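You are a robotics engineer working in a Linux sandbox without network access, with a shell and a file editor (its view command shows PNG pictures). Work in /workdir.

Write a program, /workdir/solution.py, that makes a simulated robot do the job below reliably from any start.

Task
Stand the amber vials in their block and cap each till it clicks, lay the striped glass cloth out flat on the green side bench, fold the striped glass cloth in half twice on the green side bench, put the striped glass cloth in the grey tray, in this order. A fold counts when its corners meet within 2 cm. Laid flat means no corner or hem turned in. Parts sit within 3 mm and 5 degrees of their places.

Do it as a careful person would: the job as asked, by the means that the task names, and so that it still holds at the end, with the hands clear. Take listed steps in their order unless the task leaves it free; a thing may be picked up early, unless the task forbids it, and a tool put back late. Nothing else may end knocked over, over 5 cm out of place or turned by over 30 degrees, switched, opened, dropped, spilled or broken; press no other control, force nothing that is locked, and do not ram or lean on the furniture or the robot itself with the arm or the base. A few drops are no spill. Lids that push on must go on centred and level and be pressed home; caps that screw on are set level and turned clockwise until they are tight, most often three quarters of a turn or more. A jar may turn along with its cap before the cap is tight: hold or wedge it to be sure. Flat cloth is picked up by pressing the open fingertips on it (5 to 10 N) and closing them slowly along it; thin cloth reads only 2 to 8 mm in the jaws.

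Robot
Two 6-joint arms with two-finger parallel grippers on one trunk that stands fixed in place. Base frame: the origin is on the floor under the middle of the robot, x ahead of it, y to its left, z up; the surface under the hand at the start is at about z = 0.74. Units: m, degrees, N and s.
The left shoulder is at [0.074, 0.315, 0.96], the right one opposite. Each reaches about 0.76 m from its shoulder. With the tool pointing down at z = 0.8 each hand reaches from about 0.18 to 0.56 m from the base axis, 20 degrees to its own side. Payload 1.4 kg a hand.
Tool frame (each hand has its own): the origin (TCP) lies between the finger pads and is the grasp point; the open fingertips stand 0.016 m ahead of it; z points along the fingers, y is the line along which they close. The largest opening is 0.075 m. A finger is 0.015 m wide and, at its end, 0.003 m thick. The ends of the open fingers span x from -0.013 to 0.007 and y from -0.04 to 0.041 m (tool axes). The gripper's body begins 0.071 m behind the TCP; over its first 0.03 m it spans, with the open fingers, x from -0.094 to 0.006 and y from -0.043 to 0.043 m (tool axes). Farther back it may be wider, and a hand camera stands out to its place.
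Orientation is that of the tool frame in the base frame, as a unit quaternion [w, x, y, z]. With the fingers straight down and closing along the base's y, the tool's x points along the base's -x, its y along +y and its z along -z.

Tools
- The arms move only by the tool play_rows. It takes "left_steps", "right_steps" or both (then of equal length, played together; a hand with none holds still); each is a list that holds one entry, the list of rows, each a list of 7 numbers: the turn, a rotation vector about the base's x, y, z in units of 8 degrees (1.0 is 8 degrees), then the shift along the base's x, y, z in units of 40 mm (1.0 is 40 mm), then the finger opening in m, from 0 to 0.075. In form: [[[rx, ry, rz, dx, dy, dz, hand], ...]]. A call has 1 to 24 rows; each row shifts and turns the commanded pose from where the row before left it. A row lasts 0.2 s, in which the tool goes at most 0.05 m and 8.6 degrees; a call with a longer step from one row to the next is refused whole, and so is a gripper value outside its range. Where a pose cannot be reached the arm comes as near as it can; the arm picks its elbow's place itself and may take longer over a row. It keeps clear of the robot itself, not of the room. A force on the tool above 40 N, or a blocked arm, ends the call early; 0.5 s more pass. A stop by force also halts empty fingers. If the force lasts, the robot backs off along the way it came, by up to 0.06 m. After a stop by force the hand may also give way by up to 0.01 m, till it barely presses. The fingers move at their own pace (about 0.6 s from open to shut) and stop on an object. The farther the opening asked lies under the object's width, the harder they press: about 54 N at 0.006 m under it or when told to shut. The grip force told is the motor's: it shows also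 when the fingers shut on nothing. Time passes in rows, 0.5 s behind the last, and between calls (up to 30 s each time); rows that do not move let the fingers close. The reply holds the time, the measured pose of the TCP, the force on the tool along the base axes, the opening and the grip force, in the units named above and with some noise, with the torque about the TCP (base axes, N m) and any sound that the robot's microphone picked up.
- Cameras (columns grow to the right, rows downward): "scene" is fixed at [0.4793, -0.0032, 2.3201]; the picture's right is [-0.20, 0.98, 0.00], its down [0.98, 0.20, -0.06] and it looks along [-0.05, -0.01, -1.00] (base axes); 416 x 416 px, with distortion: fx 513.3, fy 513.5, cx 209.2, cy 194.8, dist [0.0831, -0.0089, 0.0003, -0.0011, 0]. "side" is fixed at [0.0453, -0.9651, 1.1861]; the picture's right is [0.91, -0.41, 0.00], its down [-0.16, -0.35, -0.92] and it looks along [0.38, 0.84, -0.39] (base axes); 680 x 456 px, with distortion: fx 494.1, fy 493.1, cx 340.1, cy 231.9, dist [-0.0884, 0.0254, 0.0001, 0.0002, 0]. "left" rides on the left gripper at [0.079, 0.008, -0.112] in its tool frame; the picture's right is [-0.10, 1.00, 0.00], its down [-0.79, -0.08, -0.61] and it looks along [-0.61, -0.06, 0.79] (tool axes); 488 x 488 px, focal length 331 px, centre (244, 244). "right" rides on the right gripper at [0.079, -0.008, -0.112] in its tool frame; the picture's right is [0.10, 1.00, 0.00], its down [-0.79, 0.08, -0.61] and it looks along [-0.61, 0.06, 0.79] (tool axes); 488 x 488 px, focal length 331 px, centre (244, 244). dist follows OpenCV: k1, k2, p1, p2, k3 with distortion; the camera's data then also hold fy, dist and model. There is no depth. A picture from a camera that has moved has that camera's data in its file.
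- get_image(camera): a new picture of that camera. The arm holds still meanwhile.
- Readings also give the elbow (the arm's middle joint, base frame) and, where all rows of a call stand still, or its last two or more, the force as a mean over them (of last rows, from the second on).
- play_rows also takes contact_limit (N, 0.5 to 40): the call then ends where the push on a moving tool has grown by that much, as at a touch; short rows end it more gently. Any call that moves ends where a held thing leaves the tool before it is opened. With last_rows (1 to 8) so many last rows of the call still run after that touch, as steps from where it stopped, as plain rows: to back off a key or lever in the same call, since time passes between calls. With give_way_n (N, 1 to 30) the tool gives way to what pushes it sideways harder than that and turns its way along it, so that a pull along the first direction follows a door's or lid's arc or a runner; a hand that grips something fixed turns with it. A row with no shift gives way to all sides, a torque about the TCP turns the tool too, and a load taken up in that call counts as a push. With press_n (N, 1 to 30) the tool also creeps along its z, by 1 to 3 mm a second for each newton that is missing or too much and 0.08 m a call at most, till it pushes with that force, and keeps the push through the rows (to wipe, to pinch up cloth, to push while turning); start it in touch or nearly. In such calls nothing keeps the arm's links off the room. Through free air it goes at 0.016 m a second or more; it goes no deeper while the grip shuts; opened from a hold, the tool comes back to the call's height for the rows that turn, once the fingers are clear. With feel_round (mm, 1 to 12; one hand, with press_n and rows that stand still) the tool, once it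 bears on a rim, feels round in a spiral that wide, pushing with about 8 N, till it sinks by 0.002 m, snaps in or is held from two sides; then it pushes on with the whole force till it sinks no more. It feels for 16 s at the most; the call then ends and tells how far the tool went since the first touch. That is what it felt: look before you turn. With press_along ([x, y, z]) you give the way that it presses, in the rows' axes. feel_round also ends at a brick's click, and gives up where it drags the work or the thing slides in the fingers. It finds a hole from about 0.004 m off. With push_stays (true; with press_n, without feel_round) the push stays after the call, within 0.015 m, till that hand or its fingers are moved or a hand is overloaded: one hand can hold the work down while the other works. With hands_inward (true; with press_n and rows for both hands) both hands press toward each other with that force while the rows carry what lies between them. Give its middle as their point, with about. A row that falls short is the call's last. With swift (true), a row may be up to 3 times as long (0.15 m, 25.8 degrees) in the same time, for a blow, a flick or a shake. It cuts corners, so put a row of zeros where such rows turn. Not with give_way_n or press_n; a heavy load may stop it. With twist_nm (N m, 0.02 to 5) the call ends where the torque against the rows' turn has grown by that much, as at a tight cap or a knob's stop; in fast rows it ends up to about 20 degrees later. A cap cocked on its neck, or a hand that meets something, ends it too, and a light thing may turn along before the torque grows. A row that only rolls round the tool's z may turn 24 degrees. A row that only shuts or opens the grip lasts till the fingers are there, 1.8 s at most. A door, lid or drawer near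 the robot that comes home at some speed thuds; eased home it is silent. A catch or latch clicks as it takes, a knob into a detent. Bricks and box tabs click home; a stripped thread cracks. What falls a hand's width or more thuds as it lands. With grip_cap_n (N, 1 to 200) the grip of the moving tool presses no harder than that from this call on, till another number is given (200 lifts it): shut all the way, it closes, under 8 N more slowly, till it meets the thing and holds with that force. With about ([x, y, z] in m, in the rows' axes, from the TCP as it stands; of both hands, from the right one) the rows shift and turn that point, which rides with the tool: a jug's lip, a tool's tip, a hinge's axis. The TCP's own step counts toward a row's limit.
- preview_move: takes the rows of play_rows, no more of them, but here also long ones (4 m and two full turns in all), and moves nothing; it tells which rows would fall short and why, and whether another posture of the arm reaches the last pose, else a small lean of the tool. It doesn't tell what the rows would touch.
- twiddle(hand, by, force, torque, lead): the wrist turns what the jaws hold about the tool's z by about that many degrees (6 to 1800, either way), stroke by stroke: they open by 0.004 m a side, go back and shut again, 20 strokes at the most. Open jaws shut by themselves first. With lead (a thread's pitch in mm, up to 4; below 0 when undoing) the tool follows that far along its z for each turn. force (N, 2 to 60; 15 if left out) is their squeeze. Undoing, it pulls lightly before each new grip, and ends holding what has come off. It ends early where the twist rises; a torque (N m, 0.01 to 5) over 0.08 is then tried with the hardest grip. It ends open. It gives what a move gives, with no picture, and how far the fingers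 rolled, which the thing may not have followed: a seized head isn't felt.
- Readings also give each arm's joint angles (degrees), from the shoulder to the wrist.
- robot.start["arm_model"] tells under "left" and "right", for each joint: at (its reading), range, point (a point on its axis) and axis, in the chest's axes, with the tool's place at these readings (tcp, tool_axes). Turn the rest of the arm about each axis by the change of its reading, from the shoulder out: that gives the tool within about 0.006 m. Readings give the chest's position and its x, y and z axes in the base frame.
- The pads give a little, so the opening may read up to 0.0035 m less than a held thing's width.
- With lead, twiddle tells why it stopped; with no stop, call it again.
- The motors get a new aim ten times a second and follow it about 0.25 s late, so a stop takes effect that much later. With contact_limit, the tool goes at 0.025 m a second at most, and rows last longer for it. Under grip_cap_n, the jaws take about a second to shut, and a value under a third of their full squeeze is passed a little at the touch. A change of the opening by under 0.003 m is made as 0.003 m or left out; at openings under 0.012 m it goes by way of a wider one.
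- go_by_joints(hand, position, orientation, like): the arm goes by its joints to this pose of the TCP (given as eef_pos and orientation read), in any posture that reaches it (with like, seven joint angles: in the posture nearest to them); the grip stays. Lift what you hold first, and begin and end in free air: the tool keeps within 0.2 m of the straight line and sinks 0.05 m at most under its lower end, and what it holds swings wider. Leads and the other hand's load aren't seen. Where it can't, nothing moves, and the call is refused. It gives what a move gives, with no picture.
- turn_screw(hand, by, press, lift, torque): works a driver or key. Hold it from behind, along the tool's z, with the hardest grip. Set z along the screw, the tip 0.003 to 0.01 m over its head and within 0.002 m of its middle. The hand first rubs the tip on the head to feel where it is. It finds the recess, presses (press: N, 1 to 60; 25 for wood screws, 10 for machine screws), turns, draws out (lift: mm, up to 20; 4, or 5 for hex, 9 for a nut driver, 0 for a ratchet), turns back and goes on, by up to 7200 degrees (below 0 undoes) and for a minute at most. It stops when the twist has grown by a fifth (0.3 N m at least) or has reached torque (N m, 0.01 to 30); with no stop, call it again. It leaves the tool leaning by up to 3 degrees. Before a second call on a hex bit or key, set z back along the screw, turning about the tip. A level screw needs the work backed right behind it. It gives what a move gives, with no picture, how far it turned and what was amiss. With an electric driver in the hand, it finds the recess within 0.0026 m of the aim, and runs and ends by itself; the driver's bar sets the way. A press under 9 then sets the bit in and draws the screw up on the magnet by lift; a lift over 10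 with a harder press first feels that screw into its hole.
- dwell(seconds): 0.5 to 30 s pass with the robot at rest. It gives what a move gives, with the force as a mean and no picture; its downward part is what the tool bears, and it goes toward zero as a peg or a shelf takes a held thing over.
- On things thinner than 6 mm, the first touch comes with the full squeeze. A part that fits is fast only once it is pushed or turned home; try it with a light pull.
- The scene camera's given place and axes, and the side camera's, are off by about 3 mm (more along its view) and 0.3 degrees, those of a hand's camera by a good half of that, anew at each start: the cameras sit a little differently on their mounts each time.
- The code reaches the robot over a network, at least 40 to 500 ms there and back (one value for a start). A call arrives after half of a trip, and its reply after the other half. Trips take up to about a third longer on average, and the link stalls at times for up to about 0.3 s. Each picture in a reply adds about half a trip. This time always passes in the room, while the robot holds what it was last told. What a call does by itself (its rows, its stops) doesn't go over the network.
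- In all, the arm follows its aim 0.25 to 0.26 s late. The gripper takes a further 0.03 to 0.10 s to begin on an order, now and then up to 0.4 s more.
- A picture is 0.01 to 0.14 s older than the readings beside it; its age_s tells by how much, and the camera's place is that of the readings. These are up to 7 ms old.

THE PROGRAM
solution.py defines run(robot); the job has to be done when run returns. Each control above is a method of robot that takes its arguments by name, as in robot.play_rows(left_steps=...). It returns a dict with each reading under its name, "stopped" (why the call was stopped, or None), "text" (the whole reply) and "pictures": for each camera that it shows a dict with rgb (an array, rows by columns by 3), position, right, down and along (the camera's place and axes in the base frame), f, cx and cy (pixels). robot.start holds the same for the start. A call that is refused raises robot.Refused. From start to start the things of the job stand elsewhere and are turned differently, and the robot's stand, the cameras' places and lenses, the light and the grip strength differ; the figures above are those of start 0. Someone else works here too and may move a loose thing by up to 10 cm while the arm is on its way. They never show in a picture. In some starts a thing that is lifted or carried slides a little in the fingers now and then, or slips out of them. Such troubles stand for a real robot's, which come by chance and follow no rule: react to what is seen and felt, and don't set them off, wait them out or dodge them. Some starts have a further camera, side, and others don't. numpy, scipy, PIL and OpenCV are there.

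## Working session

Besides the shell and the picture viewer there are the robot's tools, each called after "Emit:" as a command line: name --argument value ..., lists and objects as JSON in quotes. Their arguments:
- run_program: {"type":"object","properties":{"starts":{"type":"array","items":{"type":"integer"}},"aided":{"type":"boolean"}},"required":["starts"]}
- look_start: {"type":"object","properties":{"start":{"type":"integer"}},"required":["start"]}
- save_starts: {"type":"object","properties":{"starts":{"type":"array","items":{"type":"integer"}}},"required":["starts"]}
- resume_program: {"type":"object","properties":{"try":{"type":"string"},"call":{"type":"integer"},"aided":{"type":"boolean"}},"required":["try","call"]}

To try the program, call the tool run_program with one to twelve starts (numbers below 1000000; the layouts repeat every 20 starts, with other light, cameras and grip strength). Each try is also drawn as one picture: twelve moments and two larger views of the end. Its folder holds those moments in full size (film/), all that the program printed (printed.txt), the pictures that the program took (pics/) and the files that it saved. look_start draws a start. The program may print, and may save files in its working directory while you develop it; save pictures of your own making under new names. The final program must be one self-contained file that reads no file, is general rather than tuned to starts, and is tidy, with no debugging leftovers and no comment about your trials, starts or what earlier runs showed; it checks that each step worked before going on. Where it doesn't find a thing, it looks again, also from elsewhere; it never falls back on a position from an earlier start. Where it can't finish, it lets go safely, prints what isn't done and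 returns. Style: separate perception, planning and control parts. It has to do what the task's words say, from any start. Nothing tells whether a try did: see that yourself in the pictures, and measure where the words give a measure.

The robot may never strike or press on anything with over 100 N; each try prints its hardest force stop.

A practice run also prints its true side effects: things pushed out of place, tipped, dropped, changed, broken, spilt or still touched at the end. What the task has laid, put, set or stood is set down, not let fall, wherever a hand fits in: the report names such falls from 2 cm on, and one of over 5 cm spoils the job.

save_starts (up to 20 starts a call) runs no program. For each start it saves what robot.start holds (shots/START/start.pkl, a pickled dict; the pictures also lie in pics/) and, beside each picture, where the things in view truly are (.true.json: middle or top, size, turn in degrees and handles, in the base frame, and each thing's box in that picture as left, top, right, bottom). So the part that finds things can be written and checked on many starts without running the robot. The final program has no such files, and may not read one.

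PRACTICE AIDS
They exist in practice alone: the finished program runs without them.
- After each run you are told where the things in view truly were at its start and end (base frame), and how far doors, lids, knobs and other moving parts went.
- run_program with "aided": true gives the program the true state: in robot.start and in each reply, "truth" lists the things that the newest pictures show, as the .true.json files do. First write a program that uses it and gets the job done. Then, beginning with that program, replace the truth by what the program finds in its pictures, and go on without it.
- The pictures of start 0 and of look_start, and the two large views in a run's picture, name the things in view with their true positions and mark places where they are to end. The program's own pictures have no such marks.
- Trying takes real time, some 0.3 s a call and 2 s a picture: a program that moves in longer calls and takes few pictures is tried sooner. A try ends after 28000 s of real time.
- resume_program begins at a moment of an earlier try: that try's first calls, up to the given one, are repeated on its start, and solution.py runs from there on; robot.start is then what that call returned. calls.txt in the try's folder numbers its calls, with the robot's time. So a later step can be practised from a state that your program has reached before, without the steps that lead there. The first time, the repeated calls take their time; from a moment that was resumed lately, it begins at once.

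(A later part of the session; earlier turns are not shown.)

```bash
cd /workdir; cat src/b_ucloth.py; cat dev/e17.py dev/x_log.py dev/mk.sh
```

```text
# =====================================================================================================
# Perception: the cloth
# =====================================================================================================

CLOTH_LENGTH, CLOTH_WIDTH, STRIPE_WIDTH, STRIPE_PITCH = 0.474, 0.336, 0.009, 0.056
VIAL_TOP = BLOCK_TOP + 0.04


def heap_posts(views, survey):
    """The crumpled cloth as posts: the largest patch where no picture shows the bare bench or a landmark."""
    near, y = survey.bench.pose[0], survey.block.pose[1]
    plan = Plan((near + 0.01, y - 0.7), (near + BENCH_DEPTH - 0.01, y + 0.1), 0.008)
    levels = np.array([greenness(view, plan.pixels(view, BENCH_Z + 0.004)) for view in views])
    mask = np.any(levels < 0.4, axis=0) & ~np.any(levels > 0.6, axis=0)
    mask &= ~survey.block.covers(plan.xy, BLOCK_SIZE, 0.015) & ~survey.tray.covers(plan.xy, TRAY_SIZE, 0.02)
    depth = ndimage.distance_transform_edt(largest(ndimage.binary_opening(mask, iterations=2))) * plan.cell
    return [(*plan.xy[i, j], 0.004, BENCH_Z + min(1.2 * depth[i, j], 0.07)) for i, j in np.argwhere(depth > 0)
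            if depth[i, j] < 0.02 or i % 2 == j % 2 == 0]


def shows_cloth(view, in_tray):
    """Per pixel, 1 on the cloth and 0 on the green bench and on dark things; the tray differs by its cool colour."""
    levels = [1 - view.green / view.bench_green, view.light - view.bench_light + 1.7]
    return np.clip(np.min(levels + [(view.red + view.amber + 0.05) / 0.1] * in_tray, axis=0), 0, 1)


def prism(points, top):
    return np.array([at_height(point, z) for point in points for z in (BENCH_Z, top)])


def hide_vials(view, block):
    for centre in block.placed(hole_centres()):
        view.hide(prism(circle(CAP.radius, 8)[0] + centre, VIAL_TOP), 2)


class ClothMap:
    """The cloth seen from above, pieced together from pictures. If strict, any one picture can rule a place out."""

    def __init__(self, views, survey, strict=False, in_tray=False):
        near, block, tray, self.survey = survey.bench.pose[0], survey.block, survey.tray, survey
        plan = self.plan = Plan((near + 0.002, max(survey.ends[0], -0.8)), (near + BENCH_DEPTH - 0.01, min(survey.ends[1], 0.8)), 0.002)
        z, weights, layers = BENCH_Z + (0.008 if in_tray else 0.002), [], []
        for view in map(copy.copy, views):
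            view.clear = view.clear.copy()
            hide_vials(view, block)
            view.hide(prism(block.placed(rectangle(BLOCK_SIZE, 0, 1.0, 0)[0]), BLOCK_TOP), 2)
            if not in_tray:
                view.hide(prism(tray.placed(rectangle(TRAY_SIZE, 0, 1.0, 0.008)[0]), TRAY_TOP), 2)
            inside = cv2.distanceTransform(np.pad(view.clear, 1).astype(np.uint8), cv2.DIST_L2, 3)[1:-1, 1:-1]
            images = np.dstack([inside, shows_cloth(view, in_tray), view.red]).astype(np.float32)
            seen = cv2.remap(images, plan.pixels(view, z).astype(np.float32), None, cv2.INTER_LINEAR)
            height, spread = view.position[2] - z, np.sum((plan.xy - view.position[:2]) ** 2, axis=-1)
            weights.append(np.clip(seen[..., 0] / 15 - 0.07, 0, 1) ** 2 * height ** 6 / (height ** 2 + spread) ** 5)
            layers.append(np.moveaxis(seen[..., 1:], -1, 0))
        weights, layers = np.array(weights), np.array(layers)
        self.known = weights.max(axis=0) > 0
        self.cover, self.red = np.sum(weights[:, None] * layers, axis=0) / np.maximum(weights.sum(axis=0), 1e-12)
        if strict:
            self.cover = np.where(weights > 0, layers[:, 0], 1).min(axis=0) * self.known
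        solid = ndimage.binary_dilation(ndimage.binary_erosion(self.cover > 0.5, iterations=3), iterations=10)
        labels, count = ndimage.label(ndimage.binary_opening(solid & (self.cover > 0.5)))
        striped = np.bincount(labels[self.red > 0.25], minlength=count + 2)[1:]
        self.mask = ndimage.binary_fill_holes(labels == striped.argmax() + 1) & (striped.max() > 60)
        self.cells = np.pad(plan.xy[self.mask], ((0, 0), (0, 1)), constant_values=BENCH_Z)
        self.area = len(self.cells) * plan.cell ** 2 / (CLOTH_LENGTH * CLOTH_WIDTH)
        rims = cv2.findContours(self.mask.astype(np.uint8), cv2.RETR_EXTERNAL, cv2.CHAIN_APPROX_NONE)[0]
        self.outline = np.array([plan.point(index[::-1]) for rim in rims for index in rim[:, 0]]).reshape(-1, 3)

    def at(self, layer, points):
        return ndimage.map_coordinates(layer.astype(np.float32), self.plan.index(points).T, order=1)

    def found(self):
        return self.area > 0.03

    def unseen_rim(self):
        """The points of the outline beyond which the pictures show nothing."""
        rim, survey = self.outline, self.survey
        beside = survey.tray.covers(rim, TRAY_SIZE, 0.02) | survey.block.covers(rim, BLOCK_SIZE, 0.025)
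        return rim[(self.at(ndimage.binary_dilation(~self.known, iterations=2), rim) > 0.5) & ~beside]

    def inward(self, point, radius=0.05):
        """The direction from a point of the outline into the cloth."""
        return unit(self.cells[np.linalg.norm(self.cells - point, axis=1) < radius].mean(axis=0) - point)

    @cached_property
    def tips(self):
        """The places where the outline turns sharply outward or touches its hull."""
        rim = self.outline
        back, on = (unit_rows(np.roll(rim, shift, axis=0) - rim) for shift in (11, -11))
        hollow = self.at(self.mask, rim + 0.008 * unit_rows(back + on)) < 0.5
        sharpness = np.sum(back * on, axis=1) - 2 * hollow + np.linspace(0, 1e-6, len(rim))
        numbers = list(np.nonzero((sharpness > -0.7) & (sharpness == ndimage.maximum_filter1d(sharpness, 25, mode="wrap")))[0])
        for point in cv2.approxPolyDP(cv2.convexHull(rim[:, :2].astype(np.float32)), 0.008, True)[:, 0]:
            distances = np.linalg.norm(rim[:, :2] - point, axis=1)
            numbers += [distances.argmin()] * bool(distances[numbers].min(initial=1.0) > 0.03)
        return [Tip(self, number) for number in numbers]

    @cached_property
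    def stripes(self):
        """The points that lie on stripes, and the stripes' bearings there."""
        slope = np.gradient(ndimage.gaussian_filter(np.clip(self.red, 0, 0.6), 1.0))
        doubled = ndimage.gaussian_filter((slope[0] + 1j * slope[1]) ** 2, 2.5)
        on = self.mask & (self.red > 0.25)
        return self.cells[on[self.mask]], np.degrees(np.angle(-doubled[on])) / 2

    def shows_hem(self, start, end, inward):
        """How much of the strip along this line has only stripes that run along it, as beside a long edge on top."""
        (points, bearings), length = self.stripes, norm(end - start)
        share, depth = (points - start) @ (end - start) / length ** 2, (points - start) @ inward
        parallel, strip = np.abs(wrap(2 * (bearings - bearing(end - start)))) < 50, (depth > -0.015) & (depth < 0.08)
        one_stripe = STRIPE_WIDTH * 0.14 * length / self.plan.cell ** 2
        good, bad = (np.histogram(share[strip & which], 6, (0.08, 0.92))[0] / one_stripe for which in (parallel, ~parallel))
        return np.mean((good > 0.45) & (bad < np.maximum(0.35, 0.6 * good))) - 0.5 * bad.mean()

    def span(self, point, way, reach=0.35):
        """How far back and how far on the line through a point of the cloth stays on it."""
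        steps = np.arange(-reach, reach, 0.0005)
        cover = np.where(ndimage.binary_erosion(self.mask, iterations=2), 1, self.cover)
        return steps[np.nonzero(largest(self.at(cover, point + steps[:, None] * way) > 0.5) | (np.abs(steps) < 0.0004))[0][[0, -1]]]


class Tip:
    """A place where the outline sticks out, and how well it matches a corner of the cloth that lies open."""

    def __init__(self, seen, number):
        rim = np.roll(seen.outline, -number, axis=0)
        self.point, self.inward, self.match = rim[0], seen.inward(rim[0]), 0.0
        self.long = self.short = self.red_hem = None
        legs = [part[:np.argmax(far > 0.055)][4:] for part in (rim, rim[::-1]) for far in [np.linalg.norm(part - rim[0], axis=1)]]
        if min(map(len, legs)) < 8:
            return
        middles = [leg.mean(axis=0) for leg in legs]
        ways = [unit(np.linalg.svd(leg - middle)[2][0]) for leg, middle in zip(legs, middles)]
        ways = [way * np.sign(way @ (middle - rim[0])) for way, middle in zip(ways, middles)]
        skew = abs(np.degrees(np.arcsin(np.clip(ways[0] @ ways[1], -1, 1))))
        if skew > 35 or unit(ways[0] + ways[1]) @ self.inward < 0.5:
            return
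        vertex = middles[0] + ways[0] * np.linalg.lstsq(np.column_stack([ways[0], -ways[1]]), middles[1] - middles[0], rcond=None)[0][0]
        crooked = max(np.std(np.cross(leg, way)[:, 2]) for leg, way in zip(legs, ways))
        u, v = (grid.reshape(-1, 1) for grid in np.meshgrid(np.arange(0.006, 0.056, 0.004), np.arange(0.002, 0.072, 0.002)))
        fits = []
        for long, red_hem, shift in np.ndindex(2, 2, 3):
            first = (STRIPE_PITCH - STRIPE_WIDTH / 2, STRIPE_WIDTH / 2)[red_hem] + 0.003 * (shift - 1)
            stripes = np.exp(-(((v[:, 0] - first + STRIPE_PITCH / 2) % STRIPE_PITCH - STRIPE_PITCH / 2) / 0.005) ** 2) * (red_hem | (v[:, 0] > 0.02))
            red = np.clip(seen.at(seen.red, vertex + u * ways[long] + v * ways[1 - long]), 0.1, 0.5)
            fits.append((np.corrcoef(stripes, red + 1e-9 * u[:, 0])[0, 1], long, red_hem))
        likeness, long, red_hem = max(fits)
        self.long, self.short, self.red_hem = ways[long], ways[1 - long], bool(red_hem)
        self.match = likeness - max(skew - 10, 0) / 100 - 100 * max(crooked - 0.0012, 0) - 25 * max(norm(vertex - rim[0]) - 0.005, 0)
        if self.is_corner():
            self.inward = unit(self.long + self.short)

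    def is_corner(self):
        return self.match > 0.55


class Quad:
    """The cloth's outline as four corners: near left, near right, far right and far left."""

    def __init__(self, seen):
        self.seen, rim = seen, seen.outline
        points, bearings = seen.stripes
        turn = np.degrees(np.angle(np.exp(4j * np.radians(bearings)).sum())) / 4
        self.ahead, self.left = direction(turn), direction(turn + 90)
        self.stripes_across = np.mean(np.abs(wrap(2 * (bearings - turn))) > 90) > 0.5
        numbers = [int(np.argmax(rim @ direction(turn + angle))) for angle in (135, 225, 315, 45)]
        self.corners = rim[numbers]
        self.centre = self.corners.mean(axis=0)
        self.sides = np.linalg.norm(np.roll(self.corners, -1, axis=0) - self.corners, axis=1)
        self.size = np.ptp(rim @ self.ahead), np.ptp(rim @ self.left)
        self.matches = np.array([max((tip.match for tip in seen.tips if norm(tip.point - corner) < 0.015), default=0.0)
                                 for corner in self.corners])
        chords = self.corners[:, :2].astype(np.float32)
        offsets = np.array([-cv2.pointPolygonTest(chords, (float(x), float(y)), True) for x, y, _ in rim])
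        self.bulge, self.dent = offsets.max(), -offsets.min()

    def crease_line(self):
        """Where the line that halves the cloth lengthwise meets the left and the right hem."""
        places = np.linspace(*self.seen.span(self.centre, self.left), 24)[1:-1]
        spans = np.array([self.seen.span(self.centre + place * self.left, self.ahead) for place in places])
        widths = spans[:, 1] - spans[:, 0]
        weights = np.exp(-(np.minimum(widths - np.percentile(widths, 75), 0) / 0.006) ** 2)
        system = np.vstack([np.column_stack([weights, weights * places]), (0, 0.08)])
        offset, slope = np.linalg.lstsq(system, np.r_[weights * spans.mean(axis=1), 0], rcond=None)[0]
        centre, way = self.centre + offset * self.ahead, unit(self.left + slope * self.ahead)
        return dict(zip(HANDS, centre + self.seen.span(centre, way)[::-1, None] * way))

    def end(self, side, share=0.5):
        """A point on the left (1) or right (-1) end, this share of the way from its far to its near corner, and the way inward."""
        near, far = self.corners[[0, 3] if side > 0 else [1, 2]]
        inward = unit(np.cross(near - far, UP)) * -side
        point = far + share * (near - far)
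        along = np.linspace(-0.02, 0.02, 5)[:, None] * unit(near - far)
        return point + (0.03 + np.median([self.seen.span(p + 0.03 * inward, inward)[0] for p in point + along])) * inward, inward

    def is_open(self):
        """Whether most of the cloth lies open, its long side from left to right."""
        return self.seen.area > 0.85 and self.stripes_across

    def is_flat(self):
        short = np.abs(self.sides - np.tile((CLOTH_LENGTH, CLOTH_WIDTH), 2)) / np.tile((0.025, 0.02), 2)
        return self.seen.area > 0.94 and short.max() < 1 and self.matches.min() > 0.55 and self.bulge < 0.015 and self.dent < 0.02

    def is_folded(self, times):
        """Whether the outline is that of the cloth folded in half so many times, with its corners together."""
        depth, width = CLOTH_WIDTH / 2, CLOTH_LENGTH / times
        excess = self.sides - np.tile((width, depth), 2)
        return self.stripes_across and -0.035 < excess.min() and excess.max() < 0.025 and self.bulge < 0.025
import traceback
RNG=np.random.default_rng(START)
class Late(Exception): pass
def now(): return [l[2]['t'] for l in _R[0].log if l[2].get('t') is not None][-1]
def vary(tag,g):
    if now()>LIMIT: raise Late()
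    note('V',tag,dict(side=int(g.side),merit=round(float(g.merit),1),m=[round(float(t.match),2) for t in g.tips.values()]))
LIMIT=1130
_views=ClothWork.views
def wall_error(v,S):
    rgb=v.rgb[:400,255:285].astype(float).mean(1); g=ndimage.uniform_filter1d(rgb[:,1]/(rgb[:,0]+rgb[:,2]+1)*2,3); rows=np.nonzero(g[:370]>(np.percentile(g,85)+np.median(g[345:365]))/2)[0]
    if not len(rows): return 0
    ray=v.axes@vec(26/331,(rows[-1]-244)/331,1); return np.degrees(np.arctan2(ray[0],-ray[2])-np.arctan2(S.bench.pose[0]+.6-v.position[0],v.position[2]-.74))
def views(s,targets,rest=1):
    V=_views(s,targets,rest)
    if len(V)==2 and rest==7:
        for i,h in enumerate(HANDS):
            e=wall_error(V[i],s.survey)
            if e<-2: note('WALL',h,'%.1f'%e)
    return V
ClothWork.views=views
def roughly(q,times):
    e=np.array(q.size)-(CLOTH_WIDTH/2,CLOTH_LENGTH/times); return q.stripes_across and -.04<e.min() and e.max()<.06
def go(R):
    W=Workplace(R); W.calibrate()
    try:
        V=VialWork(W); V.run(); note('VIALS',V.filled[VIAL],V.filled[CAP],V.unclicked,now())
    except Exception: note(traceback.format_exc())
    C=ClothWork(W)
    try: C.make_room()
    except Trouble as e: note('TROUBLE room',e)
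    note('ROOM',C.centre,C.folder,W.survey.tray.pose,W.survey.block.pose,now())
    def step(name,f,q,same,keys):
        for attempt in range(3):
            OPT.update({k:float(RNG.choice(v)) for k,v in keys.items()}); note(name,{k:OPT[k] for k in keys})
            try: f(q); ok=True
            except Trouble as e: note('TROUBLE',e); C.let_go(); ok=False
            q=Quad(C.look()); tell_quad(q)
            if not same(q): break
        return q
    seen=C.look()
    while now()<LIMIT:
        try: q=C.spread(seen,[])
        except (Late,Trouble) as e:
            note('TROUBLE spread',e); q=Quad(C.look())
            if not q.is_open(): break
        q=step('FOLD 1',C.fold_lengthwise,q,Quad.is_open,dict(lean1=[22,10],wide1=[.04,.05]))
        note('  folded',q.is_folded(1))
        if roughly(q,1):
            q=step('FOLD 2',C.fold_across,q,lambda q:roughly(q,1),dict(thick=[.0025,.004],press=[8,13],nip=[.048,.062],share=[.5,.35],lean=[20,45],apex=[.11,.16],sweep=[0,1]))
            note('  folded',q.is_folded(2))
            if roughly(q,2):
                q=step('STOW',C.stow,q,lambda q:roughly(q,2) and not W.survey.tray.covers(q.centre,TRAY_SIZE,0),dict(stow_thick=[.006,.009],press=[8,13],stow_nip=[.055,.07]))
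                truth('stowed')
                if now()>LIMIT-240: break
        seen=q.seen
    try: C.tray.put_back(); C.tips.park('right'); C.block.put_back()
    except Trouble as e: note('TROUBLE back',e)
    C.tips.park(*HANDS); truth('end')


import pickle, time, json
np.set_printoptions(precision=4, suppress=True, linewidth=160)
_LOG=open('note.txt','w')
def note(*a):
    print(*a,file=_LOG); _LOG.flush()
class Log:
    def __init__(s,robot):
        s.r=robot; s.Refused=robot.Refused; s.start=robot.start; s.log=[('start',{},s.slim(robot.start))]; s.n=0; s.truth=robot.start.get('truth'); s.t0=time.time()
    def slim(s,r):
        r=dict(r); r['pictures']={c:{k:v for k,v in p.items() if k!='rgb'} for c,p in r.get('pictures',{}).items()}; return r
    def __getattr__(s,n):
        def f(**k):
            t=time.time()
            r=getattr(s.r,n)(**k); r['real']=time.time()-t; s.log.append((n,k,s.slim(r))); s.n+=1
            if r.get('truth'): s.truth=r['truth']
            ex={a:b for a,b in r.items() if not (a.startswith(('left_','right_','chest','stopped in')) or 'allow a turn' in a or a in('text','t','truth','pictures','real','taken')) and b is not None}
            if ex: note('   #%d t=%s %s'%(s.n,r.get('t'),n),ex)
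            return r
        return f
    def save(s):
        pickle.dump(s.log,open('log.pkl','wb')); note('real time',time.time()-s.t0)
    def thing(s,name): return [t for t in s.truth if name in t['name']]
_DBG=[]; _R=[]
def dbg(view,things,name,mark=None):
    im=view.rgb[:,:,::-1].copy(); im[view.clear==0]=im[view.clear==0]*0.7+(40,0,0); k=2
    im=cv2.resize(im,None,fx=k,fy=k,interpolation=cv2.INTER_CUBIC); px=[]
    for K,f,a in things: px+=list(view.project(f+K.outline(view.position-f-0.5*K.height*a,a)[0]))
    if mark is not None: px+=list(view.project(mark.outline(view)[1]))
    for q in px: cv2.circle(im,tuple(int(round(v)) for v in np.clip((q+0.5)*k-0.5,-99,1999)),1,(0,255,255),-1)
    cv2.imwrite('d%03d_%s.png'%(_R[0].n,name),im[60:620,200:760])
def truth_near(p):
    t=[t for t in (_R[0].truth or []) if 'centre' in t]
    if not t: return ''
    t=sorted(t,key=lambda t:norm(np.array(t['centre'])-p))[:2]
    return [(a['name'][:7],np.round((np.array(a['centre'])-p)*1e3).astype(int).tolist()[:2],a.get('foot_top_z'),a.get('tilt')) for a in t if norm((np.array(a['centre'])-p)[:2])<0.02]
def run(robot):
    R=Log(robot); _R.append(R)
    try: go(R)
    except Exception:
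        import traceback; note(traceback.format_exc()); print(traceback.format_exc()[-300:])
    finally: R.save()
def cloth_truth():
    c=_R[0].thing('cloth') if _R[0].truth else []
    return (np.array(c[0]['own_corners']),c[0]) if c else (None,None)
def tell(tag):
    C,c=cloth_truth()
    if C is None: return note('T',tag,'#',_R[0].n)
    d=lambda i,j:int(norm(C[i]-C[j])*1e3)
    note('T',tag,'#',_R[0].n,'t',_R[0].log[-1][2].get('t'),str(np.round(C*1e3).astype(int).tolist()).replace(' ',''),c['lies_open'],'top',c['top_z'],'d01,32,03,12,02,13',d(0,1),d(3,2),d(0,3),d(1,2),d(0,2),d(1,3))
def truth(tag,cam='side'):
    R=_R[0]
    if not R.truth: return
    if cam is None: R.get_image(camera='scene'); return tell(tag)
    for k in {cam,'side'}:
        if k in R.start['pictures']: cv2.imwrite('s%03d_%s_%s.png'%(R.n,tag.split()[0],k),R.get_image(camera=k)['pictures'][k]['rgb'][:,:,::-1])
    if 'side' not in R.start['pictures']: R.get_image(camera='scene')
    tell(tag)
_LAST={}
def mosaic(views,plan,z=.742):
    ws=[];ims=[]
    for v in views:
        px=plan.pixels(v,z).astype(np.float32); ins=cv2.remap(cv2.distanceTransform(np.pad(v.clear,1).astype(np.uint8),cv2.DIST_L2,3)[1:-1,1:-1],px,None,cv2.INTER_LINEAR)
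        h=v.position[2]-z; sp=np.sum((plan.xy-v.position[:2])**2,-1); ws.append((np.clip(ins/15-.07,0,1)**2*h**6/(h*h+sp)**5)**4+1e-20); ims.append(cv2.remap(v.rgb[:,:,::-1].copy(),px,None,cv2.INTER_CUBIC))
    ws=np.array(ws); return ((ws[...,None]*np.array(ims)).sum(0)/ws.sum(0)[...,None]).astype(np.uint8)
def show(m,tag,views):
    c=(m.outline.max(0)+m.outline.min(0))/2 if len(m.outline) else vec(.45,0,0); plan=Plan(c[:2]-(.25,.325),c[:2]+(.25,.325),.001); im=mosaic(views,plan)[:500,:650].copy()
    f=lambda p:tuple(np.clip(plan.index(p)[::-1],-99,1999).astype(int).tolist()); C,c=cloth_truth()
    for k,p in enumerate([] if C is None else C): cv2.circle(im,f(p),9,(0,255,255) if k in(1,2) else (255,0,255),1)
    cv2.putText(im,'%d:%d %.2f'%(START,_R[0].n,m.area),(4,24),0,.8,(0,255,255),2)
    _LAST.update(im=im,f=f,name='m%04d.jpg'%_R[0].n); cv2.imwrite(_LAST['name'],im); tell(tag)
    S=m.survey; _LOOKS.append(dict(n=_R[0].n,ns=[v.n for v in views],C=C,tray=S.tray.pose.copy(),block=S.block.pose.copy(),open=c and c['lies_open'])); pickle.dump(_LOOKS,open('looks.pkl','wb'))
_LOOKS=[]
_picture=Arms.picture
def _numbered(s,*a,**k):
    v=_picture(s,*a,**k); v.n=_R[0].n; return v
Arms.picture=_numbered
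def mark_places(places):
    for h,p in places.items(): cv2.line(_LAST['im'],*[_LAST['f'](p[:3]+k*.025*direction(p[3]+90)) for k in (1,-1)],(255,80,0),2)
    cv2.imwrite(_LAST['name'],_LAST['im'])
def tell_quad(q,edges=()):
    note('Q %.2f'%q.seen.area,np.round(q.sides*1e3),np.round(q.matches,2),'%.0f %.0f'%(q.bulge*1e3,q.dent*1e3),'flat' if q.is_flat() else '')
def vary(*a): pass
import os
START=int(os.getcwd().split('start')[-1].split('_')[0]) if 'start' in os.getcwd() else 0
def closed(tips,places,last):
    if len(places)==1 and last==0 and _LAST.get('nip'):
        (h,)=places; _LAST['nip']=False; note('  closed',tips.arms.opening(h),np.round((tips.tip(h)-places[h][:3])*1e3)); truth('closed',h)
_nip=Fingertips.nip
def _nipped(s,*a): 
    _LAST['nip']=True
    try: return _nip(s,*a)
    finally: _LAST['nip']=False
Fingertips.nip=_nipped
#!/bin/bash
# mk.sh exp [rundir]: builds solution.py for an experiment
cd /workdir
cat src/a_geom.py src/b_cam.py src/b_survey.py src/b_things.py $(ls src/b_u*.py src/[c-e]_*.py 2>/dev/null) dev/x_log.py > solution.py
if [ -n "$2" ]; then python3 - "$2" >> solution.py <<'PY'
import pickle,sys
s=pickle.load(open(sys.argv[1]+'/log.pkl','rb'))[0][2]
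print('START0=',repr(pickle.dumps(s)))
PY
fi
cat dev/$1.py >> solution.py
python3 -m py_compile solution.py
```

```bash
cd /workdir; cat dev/t_fold.py dev/t_hist.py; ls runs | awk -F_ '{print $1}' | uniq -c | tail -12; grep -h -A9 "FOLD" runs/022_start*/note.txt | cut -c1-220 | head -120
```

```text
import re,sys,glob,numpy as np
def C(l): return np.array(eval(re.search(r'\[\[.*\]\]',l).group(0)),float)
def six(c): return [int(np.linalg.norm(c[i]-c[j])) for i,j in((0,1),(3,2),(0,3),(1,2),(0,2),(1,3))]
for d in sorted(glob.glob('/workdir/runs/%s_start*'%sys.argv[1])):
    L=open(d+'/note.txt',errors='ignore').read().split('\n'); cur=None; last=None
    for i,l in enumerate(L):
        if l.startswith(('FOLD','STOW')): cur=dict(head=l,before=last,ev=[])
        if cur and l.startswith('TROUBLE'): cur['ev'].append('!'+l[8:40])
        if cur and l.startswith('  lifted'): cur['ev'].append(re.findall(r'0\.\d+',l))
        if cur and l.startswith('  at'): cur['ev'].append(l.strip())
        if l.startswith('T look') and '[[' in l:
            last=C(l)
            if cur:
                c=last; q=[x for x in L[i:i+3] if x.startswith('Q')][:1]; k=cur['head'][:6]
                if len(sys.argv)>2 and sys.argv[2] not in k: cur=None; continue
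                v=lambda c,i,j:(c[i]-c[j]).astype(int).tolist()
                print(d[-3:],'#'+l.split()[3],re.sub("[{}':,]",'',cur['head']),cur['ev'])
                if k=='FOLD 1': print('     ',v(c,0,1),v(c,3,2),'before',six(cur['before'])[:4],q)
                else: print('      before',six(cur['before'])[:2],'after',six(c),(c-c[np.argmin(c[:,2])]).astype(int).tolist(),q[0][:34] if q else '')
                cur=None
import re,sys,glob,numpy as np
for d in sorted(glob.glob('/workdir/runs/%s_start*'%sys.argv[1])):
    L=open(d+'/note.txt',errors='ignore').read().split('\n'); out=[]; n=0; on=False
    for l in L:
        if l.startswith('T look'): n=l.split()[3]
        if l.startswith('VIALS'): out.append('[V %d]'%float(l.split()[-1]))
        if l.startswith('Q '): a=float(l.split()[1]); out.append('%d%s'%(a*100,'F' if 'flat' in l else '')+('#'+n if len(sys.argv)>2 else ''))
        elif l.startswith('V '): v=eval(l.split(' ',2)[2]); out.append(l.split()[1][0]+{1:'<',-1:'>',0:''}[v['side']])
        elif l.startswith('FOLD'): out.append('FOLD'+l.split()[1])
        elif l.startswith('STOW'): out.append('STOW')
        elif l.startswith('TROUBLE'): out.append('!'+('catch' if 'catch' in l else 'slip' if 'slip' in l or 'held thing' in l else 'reach' if 'reach' in l else 'nf' if 'not found' in l else l[8:40]))
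    print(d[-3:],' '.join(out)[:900])
     12 014
      1 015
      4 016
      1 017
     12 018
      2 019
     12 020
      2 021
     12 022
     12 023
      1 024
      1 025
FOLD 1 0.12
  midline [[287.0, -3.0], [621.0, -32.0]] right gap 32
  differs [np.False_, np.False_]
  pressed ('l', array([ 1., -2.,  4.]), array([-5., 15.]), np.float64(12.2)) ('r', array([-0.,  2.,  2.]), array([-5., 35.]), np.float64(9.2))
  lifted ('l', 0.0021) ('r', 0.0021)
T turned # 474 t None [[583,-105,771],[479,197,796],[485,213,770],[599,-103,782]] 0.07 top 1.006 d01,32,03,12,02,13 320 336 19 31 332 323
  lay -0.9396926207859084 top 0.220 run 0.345
T hung # 477 t None [[764,-44,750],[656,257,772],[659,273,748],[778,-39,768]] 0.1 top 0.981 d01,32,03,12,02,13 320 334 23 29 333 320
T laid # 479 t None [[638,-94,743],[505,207,747],[533,230,754],[645,-88,747]] 0.49 top 0.775 d01,32,03,12,02,13 329 337 10 36 340 326
T look # 487 t None [[639,-94,744],[505,207,747],[533,230,755],[646,-88,749]] 0.51 top 0.758 d01,32,03,12,02,13 329 337 10 37 341 326
--
FOLD 2 0.12
  midline [[373.0, -9.0], [595.0, 73.0]] left gap 28
  differs [np.False_, np.False_]
  pressed ('r', array([1., 3., 2.]), array([20., 25.]), np.float64(14.2)) ('l', array([-1., -1., -0.]), array([20., 28.]), np.float64(10.0))
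   #497 t=695.6 play_rows {'stopped': 'stopped in row 8 (right hand): the held thing left the tool; the commanded pose is now the measured one'}
  lifted ('r', 0.0024) ('l', 0.003)
TROUBLE the fingers did not catch both layers
  pressed ('l', array([-1., -1.,  2.]), array([20., 28.]), np.float64(11.2)) ('r', array([4., 4., 3.]), array([20., 25.]), np.float64(8.3))
T look # 512 t None [[629,-88,744],[499,208,749],[532,230,756],[638,-73,747]] 0.48 top 0.758 d01,32,03,12,02,13 323 321 17 40 332 313
Q 0.49 [314. 242. 322. 238.] [0.91 0.9  0.3  0.89] 13 11 
--
FOLD 2 0.12
  midline [[368.0, -6.0], [596.0, 80.0]] left gap 31
  differs [np.False_, np.False_]
  pressed ('r', array([2., 2., 2.]), array([20., 20.]), np.float64(13.2)) ('l', array([-2.,  1., -0.]), array([20., 27.]), np.float64(8.9))
   #522 t=736.5 play_rows {'stopped': 'stopped in row 8 (left hand): the held thing left the tool; the commanded pose is now the measured one'}
  lifted ('r', 0.0072) ('l', 0.0027)
TROUBLE the fingers did not catch both layers
  pressed ('l', array([-2.,  2.,  0.]), array([20., 27.]), np.float64(6.7)) ('r', array([2., 1., 3.]), array([20., 20.]), np.float64(12.2))
T look # 536 t None [[632,-79,745],[491,205,748],[523,226,755],[640,-60,745]] 0.48 top 0.765 d01,32,03,12,02,13 317 309 20 38 324 304
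Q 0.48 [310. 237. 310. 237.] [ 0.9   0.83 -0.09  0.91] 15 7 
--
FOLD 2 0.12
  midline [[369.0, -11.0], [595.0, 83.0]] left gap 33
  differs [np.False_, np.False_]
  pressed ('r', array([0., 2., 3.]), array([22., 20.]), np.float64(13.2)) ('l', array([-1., -2., -1.]), array([22., 27.]), np.float64(9.9))
  lifted ('r', 0.0027) ('l', 0.0024)
TROUBLE the fingers did not catch both layers
  pressed ('l', array([-0., -1.,  1.]), array([22., 27.]), np.float64(8.4)) ('r', array([1., 2., 3.]), array([22., 20.]), np.float64(6.6))
T look # 558 t None [[626,-85,744],[499,199,748],[532,218,756],[634,-63,743]] 0.47 top 0.768 d01,32,03,12,02,13 311 299 23 38 317 294
Q 0.47 [311. 225. 317. 237.] [ 0.94  0.79 -0.19  0.86] 20 7 
  folded False
--
FOLD 1 0.24
  midline [[283.0, -2.0], [611.0, -43.0]] right gap 20
  differs [np.False_, np.False_]
  pressed ('l', array([ 1., -1.,  2.]), array([-7.,  5.]), np.float64(13.7)) ('r', array([1., 1., 1.]), array([-7., 28.]), np.float64(10.1))
  lifted ('l', 0.0021) ('r', 0.0021)
T turned # 193 t None [[594,-96,770],[470,209,772],[488,215,774],[599,-86,784]] 0.06 top 1.008 d01,32,03,12,02,13 329 320 17 19 328 322
  lay -0.9396926207859084 top 0.220 run 0.330
T hung # 196 t None [[758,-34,746],[624,267,748],[643,274,751],[762,-24,759]] 0.07 top 0.982 d01,32,03,12,02,13 329 320 16 20 328 322
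T laid # 198 t None [[642,-82,743],[518,233,745],[532,233,746],[632,-73,753]] 0.48 top 0.773 d01,32,03,12,02,13 338 322 16 14 333 326
T look # 206 t None [[636,-89,743],[521,228,745],[535,228,746],[626,-80,753]] 0.5 top 0.76 d01,32,03,12,02,13 337 321 16 14 332 325
--
FOLD 2 0.24
  midline [[373.0, -8.0], [592.0, 75.0]] left gap 36
  differs [np.False_, np.False_]
  pressed ('r', array([1., 2., 3.]), array([21., 25.]), np.float64(13.1)) ('l', array([ 1.,  0., -0.]), array([21., 25.]), np.float64(10.4))
  lifted ('r', 0.0035) ('l', 0.0035)
T turned # 219 t None [[562,131,781],[530,124,752],[517,147,779],[566,122,787]] 0.08 top 0.944 d01,32,03,12,02,13 43 55 11 37 47 50
  lay -0.9961946980917455 top 0.141 run 0.311
T hung # 222 t None [[714,120,763],[666,104,742],[681,132,754],[718,111,771]] 0.07 top 0.922 d01,32,03,12,02,13 54 45 12 33 36 59
T laid # 224 t None [[513,159,747],[531,113,741],[500,164,741],[507,152,757]] 0.23 top 0.787 d01,32,03,12,02,13 49 21 13 59 15 48
T look # 232 t None [[514,158,746],[531,112,741],[501,163,741],[510,149,757]] 0.27 top 0.76 d01,32,03,12,02,13 49 23 14 59 14 45
--
FOLD 1 0.12
  midline [[284.0, -5.0], [614.0, -49.0]] right gap 20
  differs [np.False_, np.False_]
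  pressed ('l', array([-1., -0.,  2.]), array([-8.,  5.]), np.float64(12.5)) ('r', array([2., 1., 2.]), array([-8., 28.]), np.float64(11.5))
  lifted ('l', 0.0024) ('r', 0.0024)
T turned # 439 t None [[591,-114,793],[473,193,769],[488,213,772],[608,-72,792]] 0.07 top 1.008 d01,32,03,12,02,13 329 309 45 25 343 298
  lay -0.9396926207859084 top 0.220 run 0.330
T hung # 442 t None [[731,-60,771],[631,253,746],[654,274,752],[761,-17,772]] 0.09 top 0.983 d01,32,03,12,02,13 329 310 52 31 343 300
T laid # 444 t None [[624,-101,745],[523,219,743],[533,232,747],[627,-69,757]] 0.49 top 0.77 d01,32,03,12,02,13 335 315 34 16 345 306
T look # 452 t None [[624,-101,746],[523,219,743],[533,232,747],[627,-69,757]] 0.51 top 0.757 d01,32,03,12,02,13 335 315 33 16 345 306
--
FOLD 2 0.12
  midline [[369.0, -11.0], [595.0, 71.0]] left gap 34
  differs [np.False_, np.True_]
  pressed ('r', array([2., 4., 3.]), array([20., 25.]), np.float64(11.7)) ('l', array([-0., -1., -0.]), array([20., 26.]), np.float64(10.2))
  lifted ('r', 0.0035) ('l', 0.0024)
TROUBLE the fingers did not catch both layers
  pressed ('l', array([-1., -2.,  0.]), array([20., 26.]), np.float64(8.9)) ('r', array([3., 4., 4.]), array([20., 25.]), np.float64(8.5))
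T look # 474 t None [[615,-99,746],[517,215,744],[548,204,748],[621,-55,755]] 0.48 top 0.769 d01,32,03,12,02,13 328 269 45 33 310 289
Q 0.49 [303. 215. 312. 247.] [0.95 0.88 0.   0.  ] 25 10 
  folded False
FOLD 2 0.12
  midline [[372.0, -14.0], [598.0, 70.0]] left gap 31
  differs [np.True_, np.True_]
  pressed ('r', array([1., 3., 3.]), array([20., 25.]), np.float64(12.0)) ('l', array([-2.,  2., -0.]), array([20., 27.]), np.float64(11.3))
   #482 t=718.6 play_rows {'stopped': 'stopped in row 10 (left hand): the held thing left the tool; the commanded pose is now the measured one'}
  lifted ('r', 0.0038) ('l', 0.0024)
TROUBLE the fingers did not catch both layers
  pressed ('l', array([ 1., -3.,  2.]), array([20., 27.]), np.float64(7.4)) ('r', array([3., 4., 4.]), array([20., 25.]), np.float64(8.2))
T look # 498 t None [[609,-103,746],[518,211,744],[556,194,750],[619,-52,755]] 0.47 top 0.77 d01,32,03,12,02,13 326 253 52 42 301 281
Q 0.47 [292. 205. 303. 249.] [0.92 0.67 0.   0.  ] 30 8 
--
FOLD 1 0.12
  midline [[275.0, -24.0], [605.0, -56.0]] right gap 30
   #461 t=631.9 play_rows {'left hand out of reach, approached as far as the arm can': "row 2 (row 2: the arm would meet the robot's body; short by 0.01 m and 0.0 degrees)"}
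TROUBLE the hands were stopped: left hand out of reach, approached as far as the arm can
   #464 t=634.6 play_rows {'left hand out of reach, approached as far as the arm can': 'row 2 (row 2: the arm would meet the other arm; short by 0.006 m and 0.0 degrees)'}
Traceback (most recent call last):
  File "solution.py", line 2333, in run
    try: go(R)
         ~~^^^
  File "solution.py", line 2426, in go
--
FOLD 1 0.12
  midline [[306.0, -39.0], [630.0, -52.0]] right gap 18
  differs [np.False_, np.False_]
   #451 t=649.2 play_rows {'left hand out of reach, approached as far as the arm can': "row 1 (row 1: the arm would meet the robot's body; short by 0.005 m and 1.0 degrees)"}
  pressed ('l', array([ 2., -2.,  7.]), array([-2., 25.]), np.float64(1.6)) ('r', array([ 4., -1.,  4.]), array([-2., 34.]), np.float64(1.8))
  lifted ('l', 0.0023) ('r', 0.0019)
   #456 t=662.0 play_rows {'left hand out of reach, approached as far as the arm can': 'row 3 (row 3: the arm would meet the other arm; short by 0.011 m and 1.0 degrees)'}
TROUBLE the hands were stopped: left hand out of reach, approached as far as the arm can
T look # 467 t None [[445,-181,744],[425,98,741],[387,101,748],[385,-189,743]] 0.38 top 0.79 d01,32,03,12,02,13 279 290 60 38 287 289
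Q 0.39 [287. 221. 269. 218.] [ 0.13  0.46 -0.12  0.96] 21 41 
--
```

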